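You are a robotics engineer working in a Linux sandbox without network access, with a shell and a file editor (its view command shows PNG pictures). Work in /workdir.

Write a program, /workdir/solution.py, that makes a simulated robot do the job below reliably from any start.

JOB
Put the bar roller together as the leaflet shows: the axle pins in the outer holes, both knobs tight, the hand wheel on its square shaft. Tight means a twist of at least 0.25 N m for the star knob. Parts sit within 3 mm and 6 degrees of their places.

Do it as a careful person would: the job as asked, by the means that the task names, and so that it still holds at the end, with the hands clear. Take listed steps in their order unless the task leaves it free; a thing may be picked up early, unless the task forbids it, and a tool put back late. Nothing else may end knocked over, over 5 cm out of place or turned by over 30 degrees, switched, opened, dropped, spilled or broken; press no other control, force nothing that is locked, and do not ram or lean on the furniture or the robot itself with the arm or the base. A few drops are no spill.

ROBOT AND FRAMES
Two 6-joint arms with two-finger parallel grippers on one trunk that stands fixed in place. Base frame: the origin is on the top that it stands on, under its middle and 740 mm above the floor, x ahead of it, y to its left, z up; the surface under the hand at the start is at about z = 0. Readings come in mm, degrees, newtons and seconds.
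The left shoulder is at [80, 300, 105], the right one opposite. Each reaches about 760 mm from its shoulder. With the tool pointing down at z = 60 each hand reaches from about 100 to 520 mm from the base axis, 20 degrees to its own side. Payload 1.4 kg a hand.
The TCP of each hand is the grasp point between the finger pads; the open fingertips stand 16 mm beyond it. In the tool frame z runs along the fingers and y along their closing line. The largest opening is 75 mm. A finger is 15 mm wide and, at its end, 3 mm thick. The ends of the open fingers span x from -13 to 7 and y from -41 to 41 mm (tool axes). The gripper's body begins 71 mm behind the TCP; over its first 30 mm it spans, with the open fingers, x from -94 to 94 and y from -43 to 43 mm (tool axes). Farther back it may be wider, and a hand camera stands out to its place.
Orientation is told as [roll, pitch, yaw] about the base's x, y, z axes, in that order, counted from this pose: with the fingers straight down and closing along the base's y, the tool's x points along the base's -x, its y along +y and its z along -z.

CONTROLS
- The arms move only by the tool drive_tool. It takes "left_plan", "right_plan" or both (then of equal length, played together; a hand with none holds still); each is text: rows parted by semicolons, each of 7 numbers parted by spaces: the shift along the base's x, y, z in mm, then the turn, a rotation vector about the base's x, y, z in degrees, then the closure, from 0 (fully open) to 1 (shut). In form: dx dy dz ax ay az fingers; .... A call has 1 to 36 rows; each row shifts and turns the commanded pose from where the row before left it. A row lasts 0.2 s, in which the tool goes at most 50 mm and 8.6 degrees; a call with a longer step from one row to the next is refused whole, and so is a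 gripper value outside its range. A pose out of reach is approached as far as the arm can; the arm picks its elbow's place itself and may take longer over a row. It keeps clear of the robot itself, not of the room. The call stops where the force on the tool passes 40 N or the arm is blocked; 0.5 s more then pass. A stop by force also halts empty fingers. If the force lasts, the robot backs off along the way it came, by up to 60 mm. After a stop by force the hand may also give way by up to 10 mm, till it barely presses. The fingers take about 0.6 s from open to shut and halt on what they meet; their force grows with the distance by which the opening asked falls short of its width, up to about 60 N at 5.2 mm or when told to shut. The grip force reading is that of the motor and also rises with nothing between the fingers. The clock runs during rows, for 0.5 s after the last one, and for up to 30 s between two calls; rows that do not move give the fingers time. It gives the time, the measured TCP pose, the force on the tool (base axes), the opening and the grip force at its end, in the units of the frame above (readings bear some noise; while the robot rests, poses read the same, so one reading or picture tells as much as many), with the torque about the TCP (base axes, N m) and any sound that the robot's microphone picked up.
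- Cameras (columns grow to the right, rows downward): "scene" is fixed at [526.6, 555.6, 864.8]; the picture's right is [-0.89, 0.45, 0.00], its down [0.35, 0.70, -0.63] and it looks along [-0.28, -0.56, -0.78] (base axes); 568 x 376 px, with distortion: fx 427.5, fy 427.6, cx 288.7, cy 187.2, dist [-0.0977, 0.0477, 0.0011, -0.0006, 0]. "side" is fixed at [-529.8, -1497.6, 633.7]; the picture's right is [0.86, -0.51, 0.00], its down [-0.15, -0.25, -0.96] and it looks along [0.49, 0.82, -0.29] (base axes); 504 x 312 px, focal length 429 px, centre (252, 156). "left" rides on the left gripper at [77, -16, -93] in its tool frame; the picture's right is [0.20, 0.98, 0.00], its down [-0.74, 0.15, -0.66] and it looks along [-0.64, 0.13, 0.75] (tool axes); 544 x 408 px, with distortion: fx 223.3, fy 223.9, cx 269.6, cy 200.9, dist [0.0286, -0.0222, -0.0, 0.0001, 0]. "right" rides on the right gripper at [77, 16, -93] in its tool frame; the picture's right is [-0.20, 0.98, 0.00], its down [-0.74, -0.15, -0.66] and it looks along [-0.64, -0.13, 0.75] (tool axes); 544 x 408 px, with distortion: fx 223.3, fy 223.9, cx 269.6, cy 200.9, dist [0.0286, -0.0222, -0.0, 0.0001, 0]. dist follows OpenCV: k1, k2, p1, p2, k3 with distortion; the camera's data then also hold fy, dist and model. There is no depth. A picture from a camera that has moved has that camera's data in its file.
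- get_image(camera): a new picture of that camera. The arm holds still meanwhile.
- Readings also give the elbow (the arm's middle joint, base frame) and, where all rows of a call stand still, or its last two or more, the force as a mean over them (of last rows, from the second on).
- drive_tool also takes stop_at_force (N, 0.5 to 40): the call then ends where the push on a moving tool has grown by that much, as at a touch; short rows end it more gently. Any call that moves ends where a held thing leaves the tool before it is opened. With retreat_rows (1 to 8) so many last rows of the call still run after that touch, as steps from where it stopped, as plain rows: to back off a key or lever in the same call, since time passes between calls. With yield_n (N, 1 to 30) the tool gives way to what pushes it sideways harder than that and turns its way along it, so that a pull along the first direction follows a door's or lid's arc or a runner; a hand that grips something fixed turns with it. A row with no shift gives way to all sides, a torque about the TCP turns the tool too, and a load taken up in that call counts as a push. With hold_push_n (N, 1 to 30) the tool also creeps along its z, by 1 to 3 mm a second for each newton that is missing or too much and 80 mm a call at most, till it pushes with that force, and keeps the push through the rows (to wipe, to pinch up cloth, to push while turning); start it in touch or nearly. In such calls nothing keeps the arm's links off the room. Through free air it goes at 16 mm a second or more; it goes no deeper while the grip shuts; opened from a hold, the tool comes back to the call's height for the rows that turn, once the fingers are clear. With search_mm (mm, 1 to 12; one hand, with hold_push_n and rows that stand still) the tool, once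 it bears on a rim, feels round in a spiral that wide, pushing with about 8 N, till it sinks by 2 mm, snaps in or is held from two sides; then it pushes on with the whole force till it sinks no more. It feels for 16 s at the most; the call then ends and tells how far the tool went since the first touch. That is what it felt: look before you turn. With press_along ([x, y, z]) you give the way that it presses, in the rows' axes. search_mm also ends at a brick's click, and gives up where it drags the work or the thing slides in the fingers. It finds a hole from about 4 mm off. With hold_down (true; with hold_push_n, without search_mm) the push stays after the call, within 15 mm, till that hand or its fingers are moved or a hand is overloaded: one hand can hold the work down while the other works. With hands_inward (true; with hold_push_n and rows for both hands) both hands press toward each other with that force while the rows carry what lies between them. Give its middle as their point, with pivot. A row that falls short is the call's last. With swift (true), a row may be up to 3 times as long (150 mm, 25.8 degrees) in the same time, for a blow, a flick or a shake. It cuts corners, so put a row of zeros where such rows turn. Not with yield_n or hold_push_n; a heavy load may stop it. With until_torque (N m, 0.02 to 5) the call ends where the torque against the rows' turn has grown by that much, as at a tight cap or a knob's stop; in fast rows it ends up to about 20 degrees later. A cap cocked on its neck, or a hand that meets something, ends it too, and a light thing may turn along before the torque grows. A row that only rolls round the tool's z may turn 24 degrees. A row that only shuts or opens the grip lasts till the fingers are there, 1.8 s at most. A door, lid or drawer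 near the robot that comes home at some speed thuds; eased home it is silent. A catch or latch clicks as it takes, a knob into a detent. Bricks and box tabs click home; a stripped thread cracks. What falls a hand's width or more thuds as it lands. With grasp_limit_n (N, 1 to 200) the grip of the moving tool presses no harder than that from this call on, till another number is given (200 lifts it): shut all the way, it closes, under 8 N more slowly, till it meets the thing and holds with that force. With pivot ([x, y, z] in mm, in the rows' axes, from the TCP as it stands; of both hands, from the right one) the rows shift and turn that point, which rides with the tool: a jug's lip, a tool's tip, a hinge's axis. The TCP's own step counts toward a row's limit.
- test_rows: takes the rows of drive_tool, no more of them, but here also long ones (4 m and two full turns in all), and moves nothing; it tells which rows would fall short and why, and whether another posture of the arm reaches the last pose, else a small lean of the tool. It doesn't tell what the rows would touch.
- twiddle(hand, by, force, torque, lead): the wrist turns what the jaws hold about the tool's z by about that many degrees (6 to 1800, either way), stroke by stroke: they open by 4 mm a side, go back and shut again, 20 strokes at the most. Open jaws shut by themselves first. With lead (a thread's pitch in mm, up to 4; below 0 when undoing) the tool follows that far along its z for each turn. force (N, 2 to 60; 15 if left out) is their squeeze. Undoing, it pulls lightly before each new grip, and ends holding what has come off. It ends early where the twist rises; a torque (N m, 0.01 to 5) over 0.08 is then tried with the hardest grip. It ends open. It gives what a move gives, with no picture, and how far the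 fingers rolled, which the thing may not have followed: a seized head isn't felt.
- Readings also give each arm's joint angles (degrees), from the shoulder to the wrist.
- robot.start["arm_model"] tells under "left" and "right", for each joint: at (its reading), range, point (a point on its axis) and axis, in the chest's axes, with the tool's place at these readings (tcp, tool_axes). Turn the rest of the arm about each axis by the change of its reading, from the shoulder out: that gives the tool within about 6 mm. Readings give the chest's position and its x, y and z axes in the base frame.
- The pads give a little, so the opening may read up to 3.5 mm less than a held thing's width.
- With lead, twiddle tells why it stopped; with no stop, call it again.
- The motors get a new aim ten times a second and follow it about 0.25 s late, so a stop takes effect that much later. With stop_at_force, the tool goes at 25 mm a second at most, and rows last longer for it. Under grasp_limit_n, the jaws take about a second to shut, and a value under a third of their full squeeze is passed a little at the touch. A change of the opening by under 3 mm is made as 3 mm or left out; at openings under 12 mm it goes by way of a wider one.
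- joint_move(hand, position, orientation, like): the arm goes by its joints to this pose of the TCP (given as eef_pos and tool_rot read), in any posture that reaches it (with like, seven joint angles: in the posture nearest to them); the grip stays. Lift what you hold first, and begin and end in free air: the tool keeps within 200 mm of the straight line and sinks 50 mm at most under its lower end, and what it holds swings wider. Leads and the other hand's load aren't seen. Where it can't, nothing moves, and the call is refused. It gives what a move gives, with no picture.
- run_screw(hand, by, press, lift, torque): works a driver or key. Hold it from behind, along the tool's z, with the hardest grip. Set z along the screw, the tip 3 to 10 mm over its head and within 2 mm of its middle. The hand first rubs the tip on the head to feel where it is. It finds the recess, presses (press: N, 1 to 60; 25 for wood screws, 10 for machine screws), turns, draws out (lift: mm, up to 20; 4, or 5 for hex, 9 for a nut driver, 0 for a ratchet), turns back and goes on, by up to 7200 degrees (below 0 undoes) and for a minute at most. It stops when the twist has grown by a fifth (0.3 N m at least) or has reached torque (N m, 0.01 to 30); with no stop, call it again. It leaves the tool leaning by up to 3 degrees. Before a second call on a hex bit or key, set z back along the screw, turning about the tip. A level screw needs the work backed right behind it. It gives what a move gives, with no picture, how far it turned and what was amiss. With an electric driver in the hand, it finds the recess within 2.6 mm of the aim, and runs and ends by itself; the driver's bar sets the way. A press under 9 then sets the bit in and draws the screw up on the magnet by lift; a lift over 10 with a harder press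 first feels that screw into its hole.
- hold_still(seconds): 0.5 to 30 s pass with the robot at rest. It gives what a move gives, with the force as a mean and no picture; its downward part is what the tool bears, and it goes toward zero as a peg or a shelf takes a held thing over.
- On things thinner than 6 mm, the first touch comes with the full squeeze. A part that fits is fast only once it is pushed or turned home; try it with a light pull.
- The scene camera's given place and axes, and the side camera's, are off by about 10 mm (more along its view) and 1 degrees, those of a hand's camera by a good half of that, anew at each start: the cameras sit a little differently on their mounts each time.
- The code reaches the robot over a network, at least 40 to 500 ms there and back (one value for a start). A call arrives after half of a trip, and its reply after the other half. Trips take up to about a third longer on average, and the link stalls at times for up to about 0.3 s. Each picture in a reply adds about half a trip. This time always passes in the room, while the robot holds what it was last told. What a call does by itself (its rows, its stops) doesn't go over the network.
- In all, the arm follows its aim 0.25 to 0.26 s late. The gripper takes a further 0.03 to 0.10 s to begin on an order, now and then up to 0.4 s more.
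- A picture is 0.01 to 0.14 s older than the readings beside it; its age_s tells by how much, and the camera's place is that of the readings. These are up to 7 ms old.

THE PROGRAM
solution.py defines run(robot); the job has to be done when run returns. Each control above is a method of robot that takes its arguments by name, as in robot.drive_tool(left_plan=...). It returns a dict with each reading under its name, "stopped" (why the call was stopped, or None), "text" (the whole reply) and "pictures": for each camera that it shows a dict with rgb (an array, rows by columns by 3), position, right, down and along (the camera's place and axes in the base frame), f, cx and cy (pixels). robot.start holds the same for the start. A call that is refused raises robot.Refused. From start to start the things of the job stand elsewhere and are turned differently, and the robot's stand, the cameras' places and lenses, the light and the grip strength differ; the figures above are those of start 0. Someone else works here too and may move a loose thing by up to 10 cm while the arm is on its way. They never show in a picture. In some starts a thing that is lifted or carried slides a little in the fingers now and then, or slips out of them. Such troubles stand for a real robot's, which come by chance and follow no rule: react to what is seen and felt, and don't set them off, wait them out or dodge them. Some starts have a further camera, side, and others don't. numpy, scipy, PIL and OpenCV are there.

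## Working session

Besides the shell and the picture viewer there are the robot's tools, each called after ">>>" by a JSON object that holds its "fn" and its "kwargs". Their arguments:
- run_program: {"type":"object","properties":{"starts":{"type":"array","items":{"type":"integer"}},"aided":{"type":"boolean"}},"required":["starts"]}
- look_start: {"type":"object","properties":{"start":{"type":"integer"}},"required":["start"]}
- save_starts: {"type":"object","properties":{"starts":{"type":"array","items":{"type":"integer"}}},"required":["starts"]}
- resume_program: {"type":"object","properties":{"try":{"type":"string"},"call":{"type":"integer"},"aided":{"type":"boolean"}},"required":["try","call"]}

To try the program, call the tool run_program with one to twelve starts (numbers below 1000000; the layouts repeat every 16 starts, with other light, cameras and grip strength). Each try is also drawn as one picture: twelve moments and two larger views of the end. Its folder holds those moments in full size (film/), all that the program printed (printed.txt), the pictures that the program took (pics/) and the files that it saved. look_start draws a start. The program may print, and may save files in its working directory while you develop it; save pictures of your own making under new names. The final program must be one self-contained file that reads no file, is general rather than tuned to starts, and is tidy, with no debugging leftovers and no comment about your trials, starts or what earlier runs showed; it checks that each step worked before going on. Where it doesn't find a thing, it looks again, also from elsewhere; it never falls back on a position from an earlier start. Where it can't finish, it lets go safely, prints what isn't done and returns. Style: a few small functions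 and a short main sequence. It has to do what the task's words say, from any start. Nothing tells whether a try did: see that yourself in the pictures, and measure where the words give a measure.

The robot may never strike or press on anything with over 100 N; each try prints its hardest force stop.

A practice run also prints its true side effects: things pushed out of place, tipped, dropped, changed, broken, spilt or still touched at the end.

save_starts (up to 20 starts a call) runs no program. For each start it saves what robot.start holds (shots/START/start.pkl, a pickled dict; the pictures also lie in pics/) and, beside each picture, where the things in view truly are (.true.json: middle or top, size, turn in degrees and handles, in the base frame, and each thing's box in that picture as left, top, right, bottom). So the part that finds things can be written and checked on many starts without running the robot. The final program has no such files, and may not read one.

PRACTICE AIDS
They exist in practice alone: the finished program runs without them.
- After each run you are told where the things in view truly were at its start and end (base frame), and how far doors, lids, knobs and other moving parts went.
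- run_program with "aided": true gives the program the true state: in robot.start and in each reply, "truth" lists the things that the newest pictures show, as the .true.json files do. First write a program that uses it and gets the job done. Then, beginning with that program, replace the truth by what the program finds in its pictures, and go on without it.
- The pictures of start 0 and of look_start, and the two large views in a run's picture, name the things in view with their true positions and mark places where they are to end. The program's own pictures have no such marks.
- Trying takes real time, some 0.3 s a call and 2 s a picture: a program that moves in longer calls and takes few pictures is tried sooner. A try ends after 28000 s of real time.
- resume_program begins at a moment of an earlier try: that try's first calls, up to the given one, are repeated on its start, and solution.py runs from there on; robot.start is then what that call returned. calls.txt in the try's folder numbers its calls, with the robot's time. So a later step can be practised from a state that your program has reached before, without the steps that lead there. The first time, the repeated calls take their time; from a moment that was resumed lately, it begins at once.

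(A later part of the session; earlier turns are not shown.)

```bash
cd /workdir && ls && wc -l src/* && cat x_chaos.py && cat build.py
```

```text
S.py
V.py
__pycache__
ba0.pkl
ba0.py
build.py
bun.py
cal0.pkl
cal0.py
cam.py
cov.py
devlib.py
dims.py
edge.py
exp.py
kfit.py
kin.py
lg.sh
mk.sh
mont.py
o1
o2
old
oracle2.pkl
oracle_q.pkl
p1.py
p2.py
p3.py
pics
pm.py
runs
shots
shots.py
solution.py
src
start0
sub.py
t1.py
t10.py
t11.py
t12.py
t13.py
t14.py
t15.py
t16.py
t17.py
t18.py
t19.py
t2.py
t20.py
t21.py
t22.py
t23.py
t24.py
t25.py
t26.py
t27.py
t28.py
t29.py
t3.py
t30.py
t31.py
t32.py
t33.py
t34.py
t35.py
t36.py
t37.py
t38.py
t39.py
t4.py
t40.py
t41.py
t42.py
t43.py
t44.py
t45.py
t46.py
t47.py
t48.py
t49.py
t5.py
t50.py
t51.py
t52.py
t53.py
t6.py
t7.py
t8.py
t9.py
tr.sh
v
x_chaos.py
x_ck.py
x_dev.py
x_exp.py
x_fr.py
x_orc.py
x_survey.py
  156 src/a_head.py
  196 src/b_shapes.py
  161 src/c_view.py
   65 src/d_belief.py
  177 src/e_arm.py
  150 src/f_find.py
  120 src/g_room.py
  135 src/h_plan.py
  358 src/i_work.py
   27 src/z_main.py
 1545 total
# ---- practice only: lets each part fall once, somewhere on its way
class Chaos: done = set(); left = None; rng = None
_pick0 = pick
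def pick(b, plan):
    if Chaos.rng is None: Chaos.rng = np.random.default_rng(int(abs(b.base.pose()[0, 3]) * 1000))
    _pick0(b, plan)
    if plan.stroke and id(plan.part) not in Chaos.done and Chaos.rng.random() < CHANCE:
        Chaos.done.add(id(plan.part)); far = norm((plan.seat - plan.part.pose())[:2, 3])
        Chaos.left = far * Chaos.rng.uniform(*WHERE)
_order0 = Arm.order
def _order(arm, control, **kw):
    key = arm.hand + '_plan'
    if Chaos.left is None or not arm.load or key not in kw: return _order0(arm, control, **kw)
    rows = np.array([r.split() for r in kw[key].split(';')], float); gone = np.cumsum(norm(rows[:, :2], axis=1))
    if gone[-1] < Chaos.left:
        Chaos.left -= gone[-1]; return _order0(arm, control, **kw)
    k = min(int(np.argmax(gone >= Chaos.left)), 30); Chaos.left = None
    rows = np.r_[rows[:k + 2], np.zeros((2, 7))]; rows[k:, 6] = 1 - (arm.width + 10) / 75
    text = lambda rows: ';'.join(' '.join('%.4f' % v for v in r) for r in rows)
    _order0(arm, control, **{key: text(rows)}); say('CHAOS', arm.load.kind, (inv(Dev.bench.base.pose()) @ arm.load.pose())[:3, 3])
    _order0(arm, control, **{key: '0 0 0 0 0 0 1'}); arm.aim = arm.q; arm.rebase(); arm.reply = dict(arm.reply, stopped='the held thing left the tool')
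Arm.order = _order
CHANCE, WHERE = 0.7, (0.3, 0.9)
import glob,sys
def source(extra=()):
    return ''.join(open(f).read() for f in sorted(glob.glob('/workdir/src/*.py')))+''.join('\n'+open(f).read() for f in extra)
if __name__=='__main__':
    open('/workdir/solution.py','w').write(source(sys.argv[1:]).rstrip()+'\n')
```

```bash
cd /workdir && cat src/a_head.py src/b_shapes.py
```

```text
"""Assembles the bar roller: pins, idle rollers, drive roller, cover, knobs, hand wheel.

Lengths are in mm. A pose is a 4x4 matrix; a part's frame has its origin under its foot, z up.
Each arm calibrates itself on the machine's base with its hand camera. Parts are found by
colour, measured by fitting their edges, and measured again in the hand before they are set in.
"""
from collections import namedtuple
from contextlib import suppress
from functools import cache, cached_property
from itertools import product
from operator import itemgetter

import cv2
import numpy as np
from scipy.linalg import block_diag
from scipy.ndimage import gaussian_filter1d
from scipy.spatial import ConvexHull, KDTree
from scipy.spatial.transform import Rotation

inv, norm, rad = np.linalg.inv, np.linalg.norm, np.radians
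first = itemgetter(0)
X, Y, Z = np.eye(3)
dice = np.random.default_rng(0)


class Trouble(Exception):
    """A step did not work."""


# ---------------------------------------------------------------- poses

def turn(axis, angle):
    """Pose(s) turned by angle (radians, may be an array) about axis 0, 1 or 2."""
    c, s = np.cos(angle), np.sin(angle)
    out = np.zeros(np.shape(angle) + (4, 4))
    i, j = (axis + 1) % 3, (axis + 2) % 3
    out[..., axis, axis] = out[..., 3, 3] = 1
    out[..., i, i], out[..., i, j], out[..., j, i], out[..., j, j] = c, -s, s, c
    return out


def shift(x=0.0, y=0.0, z=0.0):
    out = np.eye(4)
    out[:3, 3] = x, y, z
    return out


def pose_of(step):
    """Pose from a shift and a rotation vector."""
    out = shift(*step[:3])
    out[:3, :3] = cv2.Rodrigues(np.array(step[3:], float))[0]
    return out


def step_of(pose):
    return np.r_[pose[:3, 3], Rotation.from_matrix(pose[:3, :3]).as_rotvec()]


def steps_along(poses):
    """Shifts and rotation vectors (degrees), in the base's axes, from each pose to the next."""
    turns = Rotation.from_matrix(poses[1:, :3, :3] @ poses[:-1, :3, :3].transpose(0, 2, 1))
    return np.c_[np.diff(poses[:, :3, 3], axis=0), turns.as_rotvec(degrees=True)]


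def carry(pose, points):
    """Points under a pose; under several poses, one set of points for each."""
    moved = np.asarray(points, float) @ np.swapaxes(pose[..., :3, :3], -1, -2)
    return moved + (pose[:3, 3] if pose.ndim == 2 else pose[..., None, :3, 3])


def unit(v):
    return v / (norm(v, axis=-1, keepdims=True) + 1e-12)


def wrap(angle, period=2 * np.pi):
    return (angle + period / 2) % period - period / 2


def yaw_of(pose):
    return np.arctan2(pose[1, 0], pose[0, 0])


def lean_of(pose):
    """Degrees between a pose's z and the vertical."""
    return np.degrees(np.arccos(np.clip(pose[2, 2], -1, 1)))


def spread(*sigmas):
    """Covariance from three deviations in mm and three in degrees."""
    return np.diag(np.r_[sigmas[:3], rad(sigmas[3:])] ** 2)


def slopes(function, at, h=1e-4):
    """Value and Jacobian of a vector function."""
    value = function(at)
    return value, np.array([(function(at + d) - value) / h for d in h * np.eye(len(at))]).T


DOWN = turn(1, np.pi)


class Chain:
    """Closed-form kinematics of one arm, from the robot's own arm model."""

    def __init__(self, start, hand):
        model, used = start["arm_model"][hand], [0, 1, 3, 4, 5, 6]
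        q = rad(model["at"])[used]
        point = np.array(model["point"])[used] + [0, 0, start["chest position"][2]]
        axis = np.array(model["axis"])[used]
        tcp = np.array(model["tcp"]) + [0, 0, start["chest position"][2]]
        self.low, self.high = rad(model["range"])[used].T
        self.sign = np.sign(axis[0, 2])
        self.foot = np.array([*point[0, :2], point[1, 2]])
        self.shoulder = norm(point[1, :2] - point[0, :2])
        self.upper, self.fore = norm(point[2] - point[1]), norm(point[3] - point[2])
        self.bend = np.arccos((point[3] - point[2])[2] / self.fore) - q[1] - q[2]
        self.low[2] = rad(8) - self.bend
        wrist = point[4] + axis[4] * (axis[4] @ (point[5] - point[4]))
        self.neck = norm(wrist - point[3])
        self.tip = DOWN @ shift(*(np.array(model["tool_axes"]) @ (tcp - wrist)))

    def links(self, q):
        """Frames of the upper arm, forearm, wrist and tool for joint angles (..., 6)."""
        q = np.moveaxis(np.asarray(q), -1, 0)
        upper = shift(*self.foot) @ turn(2, self.sign * q[0]) @ shift(self.shoulder) @ turn(1, q[1])
        fore = upper @ shift(z=self.upper) @ turn(1, q[2] + self.bend)
        wrist = fore @ shift(z=self.fore) @ turn(1, q[3] - self.bend - np.pi) @ shift(z=-self.neck)
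        tool = wrist @ turn(0, self.sign * (np.pi / 2 - q[4])) @ turn(2, -self.sign * q[5])
        return upper, fore, wrist, tool @ self.tip

    def tool(self, q):
        return self.links(q)[3]

    def joints(self, tool):
        """Joint angles for tool pose(s); NaN where out of reach."""
        wrist = tool @ inv(self.tip)
        d = wrist[..., :3, 3] - self.foot
        azimuth = np.arctan2(d[..., 1], d[..., 0])
        m = turn(2, -azimuth) @ wrist
        pitch = np.arctan2(m[..., 0, 2], m[..., 2, 2])
        side = -np.arcsin(np.clip(m[..., 1, 2], -1, 1))
        roll = np.arctan2(m[..., 1, 0], m[..., 1, 1])
        r = np.hypot(d[..., 0], d[..., 1]) - self.shoulder + self.neck * np.sin(pitch)
        z = d[..., 2] + self.neck * np.cos(pitch)
        cosine = (r * r + z * z - self.upper ** 2 - self.fore ** 2) / (2 * self.upper * self.fore)
        elbow = np.arccos(np.where(np.abs(cosine) < 1, cosine, np.nan))
        lift = np.arctan2(r, z) - np.arctan2(self.fore * np.sin(elbow), self.upper + self.fore * cosine)
        return np.stack([self.sign * azimuth, lift, elbow - self.bend,
                         wrap(np.pi + pitch - lift - elbow + self.bend),
                         np.pi / 2 - self.sign * side, -self.sign * roll], -1)

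    def margin(self, q):
        """Degrees to the nearest joint limit; negative where out of reach."""
        return np.degrees(np.nan_to_num(np.minimum(q - self.low, self.high - q), nan=-1).min(-1))



# ---------------------------------------------------------------- shapes

RED, YELLOW, BLUE, GREY, WOOD, DARK, WHITE = range(7)
ANY, HOLE = 0, 1


def circle(r, z, n=16, at=(0, 0)):
    a = (np.arange(n) + 0.5) * 2 * np.pi / n
    return np.c_[at[0] + r * np.cos(a), at[1] + r * np.sin(a), np.full(n, z)]


class Shape:
    """Convex solids, for occlusion and clearance, and edge samples, for fitting.

    An edge sample holds a point, its tangent, a radius and a kind. With a radius it stands for
    the outline of a round bar, on the side given by the radius' sign.
    """

    def __init__(self):
        self.solids, self.holes, self.edges = [], [], np.zeros((0, 8))

    def solid(self, corners, colour):
        corners = np.array(corners, float)
        planes = np.unique(ConvexHull(corners).equations.round(5), axis=0)
        self.solids.append((corners, planes, colour))
        return self

    def line(self, corners, radius=0, step=3.0):
        corners = np.array(corners, float)
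        for a, b in zip(corners, corners[1:]):
            n = max(1, int(norm(b - a) / step + 0.37))
            points = a + (np.arange(n)[:, None] + 0.5) / n * (b - a)
            for r in {radius, -radius}:
                self.edges = np.r_[self.edges, np.c_[points, np.tile([*unit(b - a), r, ANY], (n, 1))]]
        return self

    def ring(self, r, z, at=(0, 0), radius=0, kind=ANY):
        points = circle(r, z, max(20, int(2.1 * r + 0.37)), at)
        tangents = unit(np.cross(Z, points - [*at, z]))
        for side in {radius, -radius}:
            self.edges = np.r_[self.edges, np.c_[points, tangents, np.tile([side, kind], (len(points), 1))]]
        return self

    def hole(self, r, z, at=(0, 0)):
        self.holes.append((r, z, at))
        return self.ring(r, z, at, kind=HOLE)

    def bar(self, r, z0, z1, colour, at=(0, 0), rims=(0, 1)):
        for k in rims:
            self.ring(r, (z0, z1)[k], at)
        self.line([[*at, z0], [*at, z1]], radius=r, step=2.0)
        return self.solid(np.r_[circle(r, z0, at=at), circle(r, z1, at=at)], colour)

    def box(self, x0, x1, y0, y1, z0, z1, colour, rims=(0, 1), step=4.0):
        outline = [(x0, y0), (x1, y0), (x1, y1), (x0, y1), (x0, y0)]
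        for k in rims:
            self.line([(*p, (z0, z1)[k]) for p in outline], step=step)
        for p in outline[:4] if 0 in rims else ():
            self.line([(*p, z0), (*p, z1)], step=step)
        return self.solid([(*p, z) for p in outline[:4] for z in (z0, z1)], colour)

    @cached_property
    def skin(self):
        """Points all over the surface, at most about 8 mm apart."""
        points = [corners for corners, _, _ in self.solids]
        for corners, _, _ in self.solids:
            for a, b, c in corners[ConvexHull(corners).simplices]:
                n = int(max(norm(b - a), norm(c - a), norm(c - b)) / 7) + 1
                i, j = np.triu_indices(n + 1)
                points.append(a + np.outer(i, b - c) / n + np.outer(j, c - a) / n)
        points = np.concatenate(points)
        return points[np.unique(np.rint(points / 6), axis=0, return_index=True)[1]]

    def holds(self, points, grow, colour=None):
        """Which points (own frame) lie in a solid (of that colour), grown by so much."""
        return np.any([(points @ p[:, :3].T + p[:, 3]).max(-1) < grow
                       for _, p, c in self.solids if colour in (None, c)], 0)

    def hides(self, points, eye, grow):
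        """Which points (own frame) lie behind a solid, grown by so much, as seen from eye."""
        hidden = np.zeros(len(points), bool)
        for _, planes, _ in self.solids:
            height = points @ planes[:, :3].T + planes[:, 3] - grow
            climb = (eye - points) @ planes[:, :3].T
            t = -height / np.where(np.abs(climb) < 1e-9, 1e-9, climb)
            enter, leave = np.where(climb < 0, t, 0).max(1), np.where(climb < 0, 1, t).min(1)
            hidden |= np.maximum(enter, 0) < np.minimum(leave, 1)
        return hidden

    def outline(self, eye):
        """Points, tangents and kinds of the edge samples that are in sight from eye."""
        points, tangents, r, kind = self.edges[:, :3], self.edges[:, 3:6], self.edges[:, 6:7], self.edges[:, 7]
        across = np.cross(tangents, eye - points)
        ratio = np.clip(np.abs(r) / (norm(across, axis=1, keepdims=True) + 1e-9), 0, 1)
        points = points + r * np.sqrt(1 - ratio ** 2) * unit(across) \
            + np.abs(r) * ratio * unit(np.cross(across, tangents))
        seen = ~self.hides(points, eye, -0.25)
        return points[seen], tangents[seen], kind[seen]


PIN_HOLES, DRIVE_HOLE, STUDS = [(0, 66), (0, -66)], (52, 0), [(56, 76), (56, -76)]


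def square(half, z):
    return circle(half * 2 ** 0.5, z, 4)[[0, 1, 2, 3, 0]]


def base_shape():
    shape = Shape().box(-26.1, 78.1, -96.1, 96.1, 11, 28, BLUE, rims=(1,)).box(-30, 82, -125, 125, 1.2, 11, BLUE)
    for at in (*PIN_HOLES, (0, 40), (0, -40), DRIVE_HOLE):
        shape.hole(6.3, 28, at)
    for at in STUDS:
        shape.bar(8.9, 28, 60, GREY, at).bar(3.9, 60, 74, GREY, at, rims=()).ring(2.9, 75.6, at)
    return shape


def pin_shape():
    shape = Shape().bar(5.95, 2.5, 65.5, GREY, rims=(0,)).ring(4.2, 68).ring(4.2, 0)
    return shape.solid(np.r_[circle(4.2, 0), circle(5.9, 2.5), circle(5.9, 65.5), circle(4.2, 68)], GREY)


def spool(shape, z, colour):
    return shape.bar(21.9, z, z + 6, colour).bar(19.4, z + 8, z + 22, colour).bar(21.9, z + 24, z + 30, colour) \
        .solid(np.r_[circle(19.4, z + 6), circle(19.4, z + 24)], colour)


def drive_shape():
    shape = spool(Shape().bar(5.9, 1.5, 15, GREY, rims=(0,)), 15, YELLOW).bar(7.45, 45, 81, GREY)
    shape.box(-4.8, 4.8, -4.8, 4.8, 81, 98, GREY, rims=(0,), step=1.5).line(square(3.5, 101), step=1.2)
    return shape.solid(np.r_[square(4.8, 98), square(3.5, 101)], GREY)


def cover_shape():
    shape = Shape().box(-18, 72, -94, 94, 0, 8, GREY, rims=(1,)).box(8.4, 21.4, -20.5, 20.5, 8, 29.5, DARK, step=2.5)
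    for at in (*PIN_HOLES, (0, 40), (0, -40)):
        shape.hole(6.75, 8, at)
    return shape.hole(8.25, 8, DRIVE_HOLE).hole(4.7, 8, STUDS[0]).hole(4.7, 8, STUDS[1])


def knob_shape():
    a = rad(np.arange(-24, 337, 6))
    star = (16.95 + 2.2 * np.cos(5 * a))[:, None] * np.c_[np.cos(a), np.sin(a), 0 * a]
    shape = Shape().bar(9.5, 0, 10.4, YELLOW, rims=(0,)).line(star + 22 * Z).line(star + 10.4 * Z)
    for k in range(0, 60, 12):
        shape.solid([p + z * Z for p in (*star[k:k + 9], 0 * Z) for z in (10.4, 22)], RED)
    return shape.solid(np.r_[circle(14.7, 10.4), circle(14.7, 22)], RED)


def wheel_shape():
    shape = Shape().ring(58, 18, radius=6.45).bar(14, 0, 22, YELLOW).line(square(5.4, 22), step=1.5)
    section = circle(1, 0, 8)[:, [0, 2, 1]]
    for k in range(4):
        ends = carry(turn(2, k * np.pi / 2), [(0, 14, 13.2), (0, 52, 17.5)])
        shape.line(ends, radius=4, step=2)
        shape.solid((ends[:, None] + carry(turn(2, k * np.pi / 2), 4 * section)).reshape(-1, 3), YELLOW)
    for k in range(20):
        ends = [carry(turn(2, (k + j) * np.pi / 10), 6.3 * section + [58, 0, 18]) for j in (0, 1)]
        shape.solid(np.concatenate(ends), YELLOW)
    return shape


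def leaflet_shape():
    sheet = [(0, -210, 2), (0, 210, 2), (149, 210, 261), (149, -210, 261)]
    shape = Shape().line(sheet + sheet[:1], step=8)
    for colour, profile in ((WHITE, [(0, 0), (0, 2), (50, 89), (50, 0)]),
                            (GREY, [(50, 0), (50, 89), (149, 261), (193, 0)])):
        shape.solid([(x, y, z) for x, z in profile for y in (-210, 210)], colour)
    return shape


@cache
def gripper_shape(opening):
    """The gripper in the tool frame."""
    profile = [(14.7, -5.5, 2.45, 2), (7, -12.3, 4.05, 2), (-1, -19, 5.5, 2), (-10, -25, 6.8, 3),
               (-25, -35.4, 12.6, 8), (-42, -52, 19.8, 18), (-58, -100, 29, 38), (-72, -100, 29, 38)]
    shape = Shape().box(-96, 8, -45, 45, -92, -66, DARK, rims=())
    for side in (1, -1):
        inner = side * opening / 2
        levels = [[(5.75, inner + side * thick, z), (far, inner, z), (5.75, inner, z), (far, inner + side * flare, z)]
                  for z, far, thick, flare in profile]
        shape.line([level[0] for level in levels[:6]], step=1.5).line([level[1] for level in levels[:5]], step=1.5)
        shape.line([levels[0][k] for k in (1, 2, 0)], step=0.7)
        for low, high in zip(levels, levels[1:]):
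            shape.solid(low + high, DARK)
    return shape


STAND = Shape().bar(52, 0, 110, GREY).bar(30, 0, 700, GREY, (-10, 0))
STAND.box(24, 96, 200, 400, 0, 60, GREY).box(24, 96, -400, -200, 0, 60, GREY)
CAMERA = Shape().bar(16, -122, -88, DARK, (80, 18)).box(0, 68, -8, 24, -128, -100, DARK)
SHAPES = {"base": base_shape(), "leaflet": leaflet_shape(), "pin": pin_shape(), "cover": cover_shape(),
          "block": Shape().box(-90, 90, -30, 30, 0, 22, WOOD, rims=(1,)).hole(7, 22, (45, 0)),
          "idle roller": spool(Shape(), 0, GREY).hole(6.4, 30), "drive roller": drive_shape(),
          "knob": knob_shape(), "wheel": wheel_shape()}
```

```bash
cd /workdir && cat src/c_view.py src/d_belief.py src/e_arm.py
```

```text
# ---------------------------------------------------------------- pictures

class View:
    """One picture with its lens. Poses given to its methods are in the camera's frame.

    A blocker is a shape that may hide things, its pose, and the margin to leave round it.
    """

    def __init__(self, picture):
        self.arm = self.q = self.gripper = None
        self.rgb = np.asarray(picture["rgb"])
        self.size = np.array(self.rgb.shape[1::-1])
        self.focal = np.array([picture["f"], picture.get("fy", picture["f"])])
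        self.middle = np.array([picture["cx"], picture["cy"]])
        self.dist = np.array(picture.get("dist", np.zeros(5)), float)
        self.told = shift(*picture["position"])
        axes = np.array([picture["right"], picture["down"], picture["along"]]).T
        self.told[:3, :3] = Rotation.from_matrix(axes).as_matrix()

    @cached_property
    def light(self):
        return cv2.GaussianBlur((self.rgb.astype(np.float32) / 255) ** 2.2, (0, 0), 0.6)

    @cached_property
    def grain(self):
        """Strength and doubled angle of the edge at each pixel, as a 2-vector."""
        tone = np.log(cv2.GaussianBlur(self.light, (0, 0), 0.8) + 0.01)
        tone = 2.5 * tone - 1.5 * tone.mean(2, keepdims=True)
        gy, gx = np.gradient(tone, axis=(0, 1))
        doubled = np.dstack([(gx * gx - gy * gy).mean(2), (2 * gx * gy).mean(2)])
        return doubled / ((gx * gx + gy * gy).mean(2, keepdims=True) + 0.06 ** 2)

    def tone(self):
        """Log brightness, and the log ratios of red and of blue to green."""
        r, g, b = np.moveaxis(np.log(cv2.GaussianBlur(self.rgb.astype(np.float32), (0, 0), 1) + 4), 2, 0)
        return np.dstack([(r + g + b) / 3, r - g, b - g])

    @cached_property
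    def colours(self):
        """How much (0 to 255) each pixel is of each colour, judged against the table's tone in this camera."""
        bright, red, blue = np.moveaxis(self.tone() - self.arm.table_tone, 2, 0)
        over = lambda value, low, high: np.clip((value - low) / (high - low), 0, 1)
        grey = over(blue - red, 0.1, 0.2) * over(blue - red, 0.75, 0.55)
        dark = over(cv2.morphologyEx(bright, cv2.MORPH_BLACKHAT, np.ones((25, 25))), 0.3, 0.7)
        wood = over(red - blue, 0.05, 0.15) * over(red - blue, 0.55, 0.4)
        white = over(bright + 3 * (blue - red), 0.15, 0.45)
        return np.uint8(255 * np.array([over(red + 0.4 * blue, 0.2, 0.4), over(-blue - red, 0.15, 0.35),
                                        over(blue - red, 0.5, 0.75), grey, wood, dark, white]))

    def shadow(self, blockers):
        """1 where the picture is free of the blockers, else 0."""
        free = np.ones(self.rgb.shape[:2], np.uint8)
        for shape, pose, _ in blockers:
            for corners, _, _ in shape.solids:
                spots = carry(pose, corners)
                if (spots[:, 2] > 5).sum() > 2:
                    cv2.fillConvexPoly(free, cv2.convexHull(self.pixels(spots[spots[:, 2] > 5]).astype(np.int32)), 0)
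        return cv2.erode(free, np.ones((5, 5))).astype(np.float32)

    def pixels(self, points):
        k1, k2, p1, p2, k3 = self.dist
        x, y = np.moveaxis(points[..., :2] / np.maximum(points[..., 2:], 1), -1, 0)
        r2 = np.minimum(x * x + y * y, 3)
        gain = 1 + r2 * (k1 + r2 * (k2 + r2 * k3))
        return np.stack([x * gain + 2 * p1 * x * y + p2 * r2, y * gain + 2 * p2 * x * y + p1 * r2], -1) \
            * self.focal + self.middle

    def inside(self, pixels, border=4):
        return ((pixels > border) & (pixels < self.size - 1 - border)).all(-1)

    def samples(self, shape, pose, blockers):
        """The shape's edge samples in sight: points, pixels, normals, and for holes which side is out."""
        points, tangents, kind = shape.outline(inv(pose)[:3, 3])
        spots = carry(pose, points)
        seen = self.inside(self.pixels(spots)) & (spots[:, 2] > 20)
        for other, place, grow in blockers:
            seen[seen] = ~other.hides(carry(inv(place), spots[seen]), inv(place)[:3, 3], grow)
        points, tangents, pixels = points[seen], tangents[seen], self.pixels(spots[seen])
        along = unit(self.pixels(carry(pose, points + 0.1 * tangents)) - pixels)
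        normals = np.c_[along[:, 1], -along[:, 0]]
        outward = self.pixels(carry(pose, points + 0.1 * np.cross(tangents, Z))) - pixels
        return points, pixels, normals, np.sign((outward * normals).sum(1)) * (kind[seen] == HOLE)

    def steps(self, pixels, normals, outward, reach):
        """Offsets and strengths of the steps in colour met along each normal."""
        s = np.arange(-reach - 3, reach + 3.1, 0.5)
        profile = 0
        for k in (-1, 0, 1):
            grid = (pixels + k * normals[:, ::-1] * [1, -1])[:, None] + s[:, None] * normals[:, None]
            profile = profile + lookup(self.light, grid, cv2.BORDER_REPLICATE) / 3
        slope = gaussian_filter1d(profile, 1.2, axis=1, order=1, mode="nearest")
        chroma = slope - slope.sum(2, keepdims=True) * profile / (profile.sum(2, keepdims=True) + 1e-4)
        step = np.where(outward[:, None], slope.mean(2) * outward[:, None],
                        np.hypot(slope.mean(2), 1.5 * norm(chroma, axis=2)))
        before, top, after = step[:, :-2], step[:, 1:-1], step[:, 2:]
        peak = (top > before) & (top >= after) & (np.abs(s[1:-1]) <= reach)
        offsets = s[1:-1] + 0.25 * (before - after) / np.minimum(before - 2 * top + after, -1e-9)
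        contrast = top / (profile.mean(2)[:, 1:-1] + 0.004) ** 0.6 / np.clip(4 * np.median(profile), 0.16, 1) ** 0.4
        return offsets, np.where(peak, np.clip((contrast - 0.008) / 0.03, 0, 1) + np.clip(contrast, 0, 0.3), 0)

    def rough(self, points, normals, pose, doubt):
        """Of the poses that the doubt allows, the one that lays most samples along edges."""
        points, (nx, ny) = points[::len(points) // 100 + 1], normals[::len(points) // 100 + 1].T
        doubled = np.c_[nx * nx - ny * ny, 2 * nx * ny]
        moves = slopes(lambda d: self.pixels(carry(pose @ pose_of(d), points)).ravel(), np.zeros(6))[1]
        metric, prior = moves.T @ moves / len(points), inv(doubt)
        scatter = np.sqrt(np.trace(metric @ doubt))
        tries, scope = np.zeros((1, 6)), 2 * doubt
        for blur in (6, 4, 3, 2, 1.3):
            if blur > scatter:
                continue
            count = 1000 if len(tries) > 1 else int(np.clip(100 * scatter ** 2 / blur, 500, 8000))
            tries = np.r_[tries, tries[dice.integers(len(tries), size=count)]
                          + dice.normal(size=(count, 6)) @ np.linalg.cholesky(scope).T]
            turned = points @ Rotation.from_rotvec(tries[:, 3:]).as_matrix().transpose(0, 2, 1)
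            grain = lookup(cv2.GaussianBlur(self.grain, (0, 0), blur) * np.hypot(1, blur / 1.5),
                           self.pixels(carry(pose, turned + tries[:, None, :3])))
            score = (grain * doubled).sum(2).mean(1) - 0.006 * ((tries @ prior) * tries).sum(1)
            tries, scope = tries[np.argsort(-score)[:25]], inv(prior + metric / (0.7 * blur) ** 2)
        return pose @ pose_of(tries[0])

    def refine(self, shape, pose, expected, prior, blockers):
        """Draws a shape's edge samples onto the nearest steps in colour, starting from a pose."""
        for reach, widths in ((5, (2.5, 1.8, 1.3, 1)), (3, (1.2, 0.8, 0.6, 0.6))):
            points, pixels, normals, outward = self.samples(shape, pose, blockers)
            if len(points) < 12:
                return None
            offsets, strength = self.steps(pixels, normals, outward, reach)
            across = lambda p: ((self.pixels(carry(p, points)) - pixels) * normals).sum(1)
            jacobian = slopes(lambda d: across(pose @ pose_of(d)), np.zeros(6))[1]
            for width in np.repeat(widths, 2):
                miss = offsets - across(pose)[:, None]
                pull = strength * np.exp(-0.5 * (miss / width) ** 2)
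                weight, miss = np.minimum(pull.max(1), 1), miss[np.arange(len(points)), pull.argmax(1)]
                information = jacobian.T @ (weight[:, None] * jacobian)
                gradient = jacobian.T @ (weight * miss) - prior @ step_of(inv(expected) @ pose)
                pose = pose @ pose_of(np.linalg.solve(information + prior, gradient))
        away = step_of(inv(expected) @ pose)
        surprise = np.sqrt(away @ prior @ away)
        return Fit(pose, information, prior @ away, surprise, weight.mean(), (weight - 0.4).sum() - surprise ** 2 / 4)

    def fit(self, shape, expected, doubt, blockers=()):
        """Fits a shape's edges, given its expected pose and the covariance of that (own frame).

        Returns a Fit, or None if too little of the shape is in sight.
        """
        points, _, normals, _ = self.samples(shape, expected, blockers)
        starts = (expected, self.rough(points, normals, expected, doubt)) if len(points) > 11 else ()
        fits = [self.refine(shape, pose, expected, inv(doubt), blockers) for pose in starts]
        return max(filter(None, fits), key=lambda fit: fit.evidence, default=None)


# A fitted pose, the picture's information on it and pull away from the expected pose, how many deviations
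# lie between the two, the share of edge samples that agree, and how much the picture speaks for the pose.
Fit = namedtuple("Fit", "pose information pull surprise support evidence")


def lookup(image, pixels, border=cv2.BORDER_CONSTANT):
    return cv2.remap(image, np.clip(pixels, -99, 9999).astype(np.float32), None, cv2.INTER_LINEAR, borderMode=border)


# ---------------------------------------------------------------- what is known

FIT_ERROR = spread(0.12, 0.12, 0.12, 0.06, 0.06, 0.06)


class Belief:
    """The arms' errors and the things' poses as one Gaussian, in blocks of six numbers."""

    def __init__(self):
        self.mean, self.cov = np.zeros(0), np.zeros((0, 0))

    def block(self, doubt):
        self.mean, self.cov = np.r_[self.mean, np.zeros(6)], block_diag(self.cov, doubt)
        return slice(len(self.mean) - 6, len(self.mean))

    def fade(self, block, keep, doubt):
        """Keeps only a share of what is known of a block."""
        self.mean[block] *= keep
        self.cov[block] *= keep
        self.cov[:, block] *= keep
        self.cov[block, block] += (1 - keep ** 2) * doubt

    def doubt(self, pose):
        """Covariance of a pose that is a function of the state, in its own frame."""
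        back = inv(pose(self.mean))
        jacobian = slopes(lambda x: step_of(back @ pose(x)), self.mean)[1]
        return jacobian @ self.cov @ jacobian.T + FIT_ERROR

    def learn(self, pose, fit):
        """Takes in a fit of a pose that is a function of the state (iterated Kalman update)."""
        back, state = inv(fit.pose), self.mean
        for _ in range(2):
            miss, jacobian = slopes(lambda x: step_of(back @ pose(x)), state)
            doubt = jacobian @ self.cov @ jacobian.T + FIT_ERROR
            gain = self.cov @ jacobian.T @ inv(np.eye(6) + fit.information @ doubt)
            state = self.mean + gain @ (fit.pull - fit.information @ (miss + jacobian @ (self.mean - state)))
        cov = self.cov - gain @ fit.information @ jacobian @ self.cov
        self.mean, self.cov = state, (cov + cov.T) / 2


class Thing:
    """A thing whose pose is known relative to the table, to another thing or to a hand."""

    def __init__(self, belief, kind):
        self.belief, self.kind, self.shape = belief, kind, SHAPES.get(kind)
        self.block, self.known, self.home = belief.block(np.zeros((6, 6))), False, False
        self.parent = self.pivot = self.offset = None

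    def put(self, pose, doubt, parent=None, pivot=None):
        """Sets the pose anew; the doubt is in the parent's axes, about the pivot or the thing's origin."""
        self.pivot = shift(*(pose[:3, 3] if pivot is None else pivot))
        self.parent, self.offset, self.known = parent, inv(self.pivot) @ pose, True
        self.belief.fade(self.block, 0, doubt)

    def lose(self):
        """Leaves only the last pose, as a hint."""
        self.put(self.pose(), np.zeros((6, 6)))
        self.known = self.home = False

    def pose(self, state=None):
        state = self.belief.mean if state is None else state
        own = self.pivot @ pose_of(state[self.block]) @ self.offset
        return self.parent.pose(state) @ own if self.parent else own


# ---------------------------------------------------------------- arms

ZEROS = np.eye(6) * rad(1.5) ** 2
PLAY = np.diag(rad([0.12, 0.12, 0.12, 0.15, 0.15, 0.12]) ** 2)
DRAG = rad([0.15, 0.7, 0.5, 0.45, 0.4, 0.25])


class Arm:
    """One arm: its readings, its calibration and its moves."""

    def __init__(self, robot, belief, hand):
        self.robot, self.belief, self.hand = robot, belief, hand
        self.chain = Chain(robot.start, hand)
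        self.error = belief.block(ZEROS)
        self.play = belief.block(PLAY)
        self.foot_error = belief.block(spread(0.1, 0.1, 0.5, 0.25, 0.7, 0.01))
        self.mount_error = belief.block(spread(5, 5, 5, 0.4, 0.4, 0.4))
        self.reply, self.table_tone = robot.start, None
        self.q = self.aim = self.goal = self.played = self.chain.joints(self.told())
        self.sag, self.drag = np.zeros(6), DRAG
        self.closure, self.hover = 0.0, 0.0
        self.task = self.load = self.hold = self.width = None
        self.mishaps, self.answers = [], {}
        self.mount = inv(self.told()) @ View(robot.start["pictures"][hand]).told

    def told(self):
        """The tool's pose as the robot last read it."""
        pose = shift(*self.reply[self.hand + "_eef_pos"])
        pose[:3, :3] = Rotation.from_euler("xyz", self.reply[self.hand + "_tool_rot"], degrees=True).as_matrix()
        return pose @ DOWN

    def pose(self, state=None, q=None):
        """The tool's true pose, now or at the joint readings q."""
        state = self.belief.mean if state is None else state
        return self.footing(state) @ self.chain.tool((self.q if q is None else q) + state[self.error] + state[self.play])

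    def footing(self, state):
        """How the whole arm is tilted about its foot."""
        return shift(*self.chain.foot) @ pose_of(state[self.foot_error]) @ shift(*-self.chain.foot)

    def lens(self, state=None):
        """The camera's true pose in the tool frame."""
        state = self.belief.mean if state is None else state
        return self.mount @ pose_of(state[self.mount_error])

    def note(self, q):
        """Turns to another posture; the farther it is from the last, the less the old play counts."""
        self.belief.fade(self.play, np.exp(-norm(q - self.played) / rad(25)), PLAY)
        self.played = q

    @property
    def opening(self):
        return self.reply[self.hand + "_opening"]

    def joints(self, tool):
        """The joint readings at which the tool truly has this pose (or these poses)."""
        state = self.belief.mean
        return self.chain.joints(inv(self.footing(state)) @ tool) - state[self.error] - state[self.play]

    def order(self, control, **arguments):
        """Moves the arm by one of the robot's controls, and takes in the readings."""
        try:
            self.reply = getattr(self.robot, control)(**arguments)
        except self.robot.Refused as refusal:
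            raise Trouble(f"the robot refused a move: {refusal}") from None
        self.q = self.chain.joints(self.told())
        self.note(self.q)

    def rows(self, path, speed):
        """Rows that carry the command through these joint angles, at so many mm a row."""
        poses = [self.chain.tool(self.aim)]
        for a, b in zip([self.aim, *path], path):
            fine = steps_along(self.chain.tool(np.linspace(a, b, 11)))
            count = 10 * max(norm(fine[:, :3], axis=1).max() / speed, norm(fine[:, 3:], axis=1).max() / 7.5)
            poses += list(self.chain.tool(np.linspace(a, b, int(count) + 2)[1:]))
        return steps_along(np.array(poses))

    def plan(self, rows):
        return {self.hand + "_plan": ";".join(" ".join(f"{v:.4f}" for v in (*row, self.closure)) for row in rows)}

    def permits(self, tools):
        """Whether the robot, which keeps clear of itself, lets the tool go through these poses with some room."""
        q = self.joints(tools) + rad([0, 0, 1.2, 0, 0, 0])
        rows = steps_along(self.chain.tool(np.r_[np.linspace(self.aim, q[0] - rad([0, 10, 0, 0, 0, 0]), 8), q]))
        plan = self.plan(rows)
        if str(plan) not in self.answers:
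            self.answers[str(plan)] = self.robot.test_rows(**plan)["text"]
        return "would fall short" not in self.answers[str(plan)]

    def drive(self, path, speed=35, rest=0, **options):
        """Sends the command through these joint angles. Tells whether a rising torque ended the move."""
        rows, stopped = np.r_[self.rows(path, speed), np.zeros((rest, 6))], None
        for start in range(0, len(rows), 36):
            self.order("drive_tool", **self.plan(rows[start:start + 36]), **options)
            stopped = self.reply["stopped"] or "out of reach" in self.reply["text"] and "it can go no farther"
            if stopped:
                break
        self.aim = self.q if stopped or norm(path[-1] - self.q) > rad(9) else path[-1]
        if self.load and self.opening < self.width - 5:
            part, self.load, self.sag = self.load, None, np.zeros(6)
            part.lose()
            raise Trouble(f"the {part.kind} slipped out of the fingers")
        if stopped and "torque" not in stopped:
            self.sag, self.hover = np.zeros(6), max(self.hover, self.pose()[2, 3] + 25)
            raise Trouble(f"the {self.hand} arm was stopped: {stopped}")
        return bool(stopped)

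    def rebase(self):
        """In free air: makes sure that the robot's command is where this program takes it to be."""
        pose = self.chain.tool(self.aim)
        angles = Rotation.from_matrix((pose @ DOWN)[:3, :3]).as_euler("xyz", degrees=True)
        self.order("joint_move", hand=self.hand, position=pose[:3, 3].tolist(), orientation=angles.tolist())

    def grip(self, opening):
        before, self.closure = self.closure, float(np.clip(1 - opening / 75, 0, 1))
        if self.closure != before:
            self.drive([self.aim])

    def glide(self, goal, speed=12, learn=True, **options):
        """Moves the tool along a straight line, leading each joint by its sag and its friction."""
        before, here = self.q, self.pose()
        step = step_of(inv(here) @ goal)
        parts = np.linspace(0, 1, int(norm(step[:3]) / 15 + norm(step[3:]) / rad(12)) + 2)
        path = self.joints(np.array([here @ pose_of(part * step) for part in parts]))
        if not np.isfinite(path).all():
            raise Trouble("a pose is out of reach")
        moving, way = np.abs(path[-1] - before) > rad(0.02), np.sign(np.diff(path, axis=0))
        aims = np.where(moving, path[1:] + self.sag + way * self.drag, (self.aim + before + self.sag) / 2)
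        stopped = self.drive(list(np.clip(aims, self.chain.low + 0.005, self.chain.high - 0.005)), speed, **options)
        if learn and not stopped:
            miss = np.clip(path[-1] - self.q, -0.02, 0.02) * moving
            self.sag = np.clip(self.sag + 0.35 * miss, -rad(2), rad(2))
            self.drag = np.clip(self.drag + 0.12 * miss * way[-1], 0.4 * DRAG, 2 * DRAG)
        return stopped

    def back_off(self):
        """Lifts the tool straight to the height from which it came down."""
        rise = self.hover - self.pose()[2, 3]
        while rise > 5 and self.chain.margin(self.joints(shift(z=rise) @ self.pose())) < 0:
            rise -= 5
        if rise > 5:
            self.glide(shift(z=rise) @ self.pose(), learn=bool(self.load))

    def settle(self, goal, point=(0, 0, 0), within=0.5):
        """Glides until a point of the tool is where the goal puts it; its height counts less."""
        for attempt in range(14):
            miss = carry(self.pose(), point) - carry(goal, point)
            off = max(norm(miss[:2]), abs(miss[2]) / 4, 50 * norm(step_of(inv(goal) @ self.pose())[3:]))
            if off < within + attempt ** 2 / 70:
                return
            self.glide(goal)
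        raise Trouble(f"the {self.hand} hand does not get to its place")

    def view(self, picture):
        view = View(picture)
        view.arm, view.q = self, self.chain.joints(view.told @ inv(self.mount))
        view.gripper = gripper_shape(round(self.opening))
        self.note(view.q)
        return view

    def look(self):
        self.belief.fade(self.error, 0.9999, ZEROS)
        return self.view(self.robot.get_image(camera=self.hand)["pictures"][self.hand])

    def learn_camera(self, views):
        """Learns the camera's place from the fingers in these pictures, and the table's colour."""
        fingers, tones = lambda x: inv(self.lens(x)), []
        for view in views:
            fit = view.fit(view.gripper, fingers(self.belief.mean), self.belief.doubt(fingers))
            if fit and fit.support > 0.55 and fit.surprise < 5:
                self.belief.learn(fingers, fit)
            pixels = view.pixels(carry(inv(view.told), GRID[48:170:4, 90:420:4]))
            column, row = pixels[view.inside(pixels) & (pixels[..., 1] < 140)].astype(int).T
            tones.append(view.tone()[row, column])
        self.table_tone = np.median(np.concatenate(tones), 0)
```

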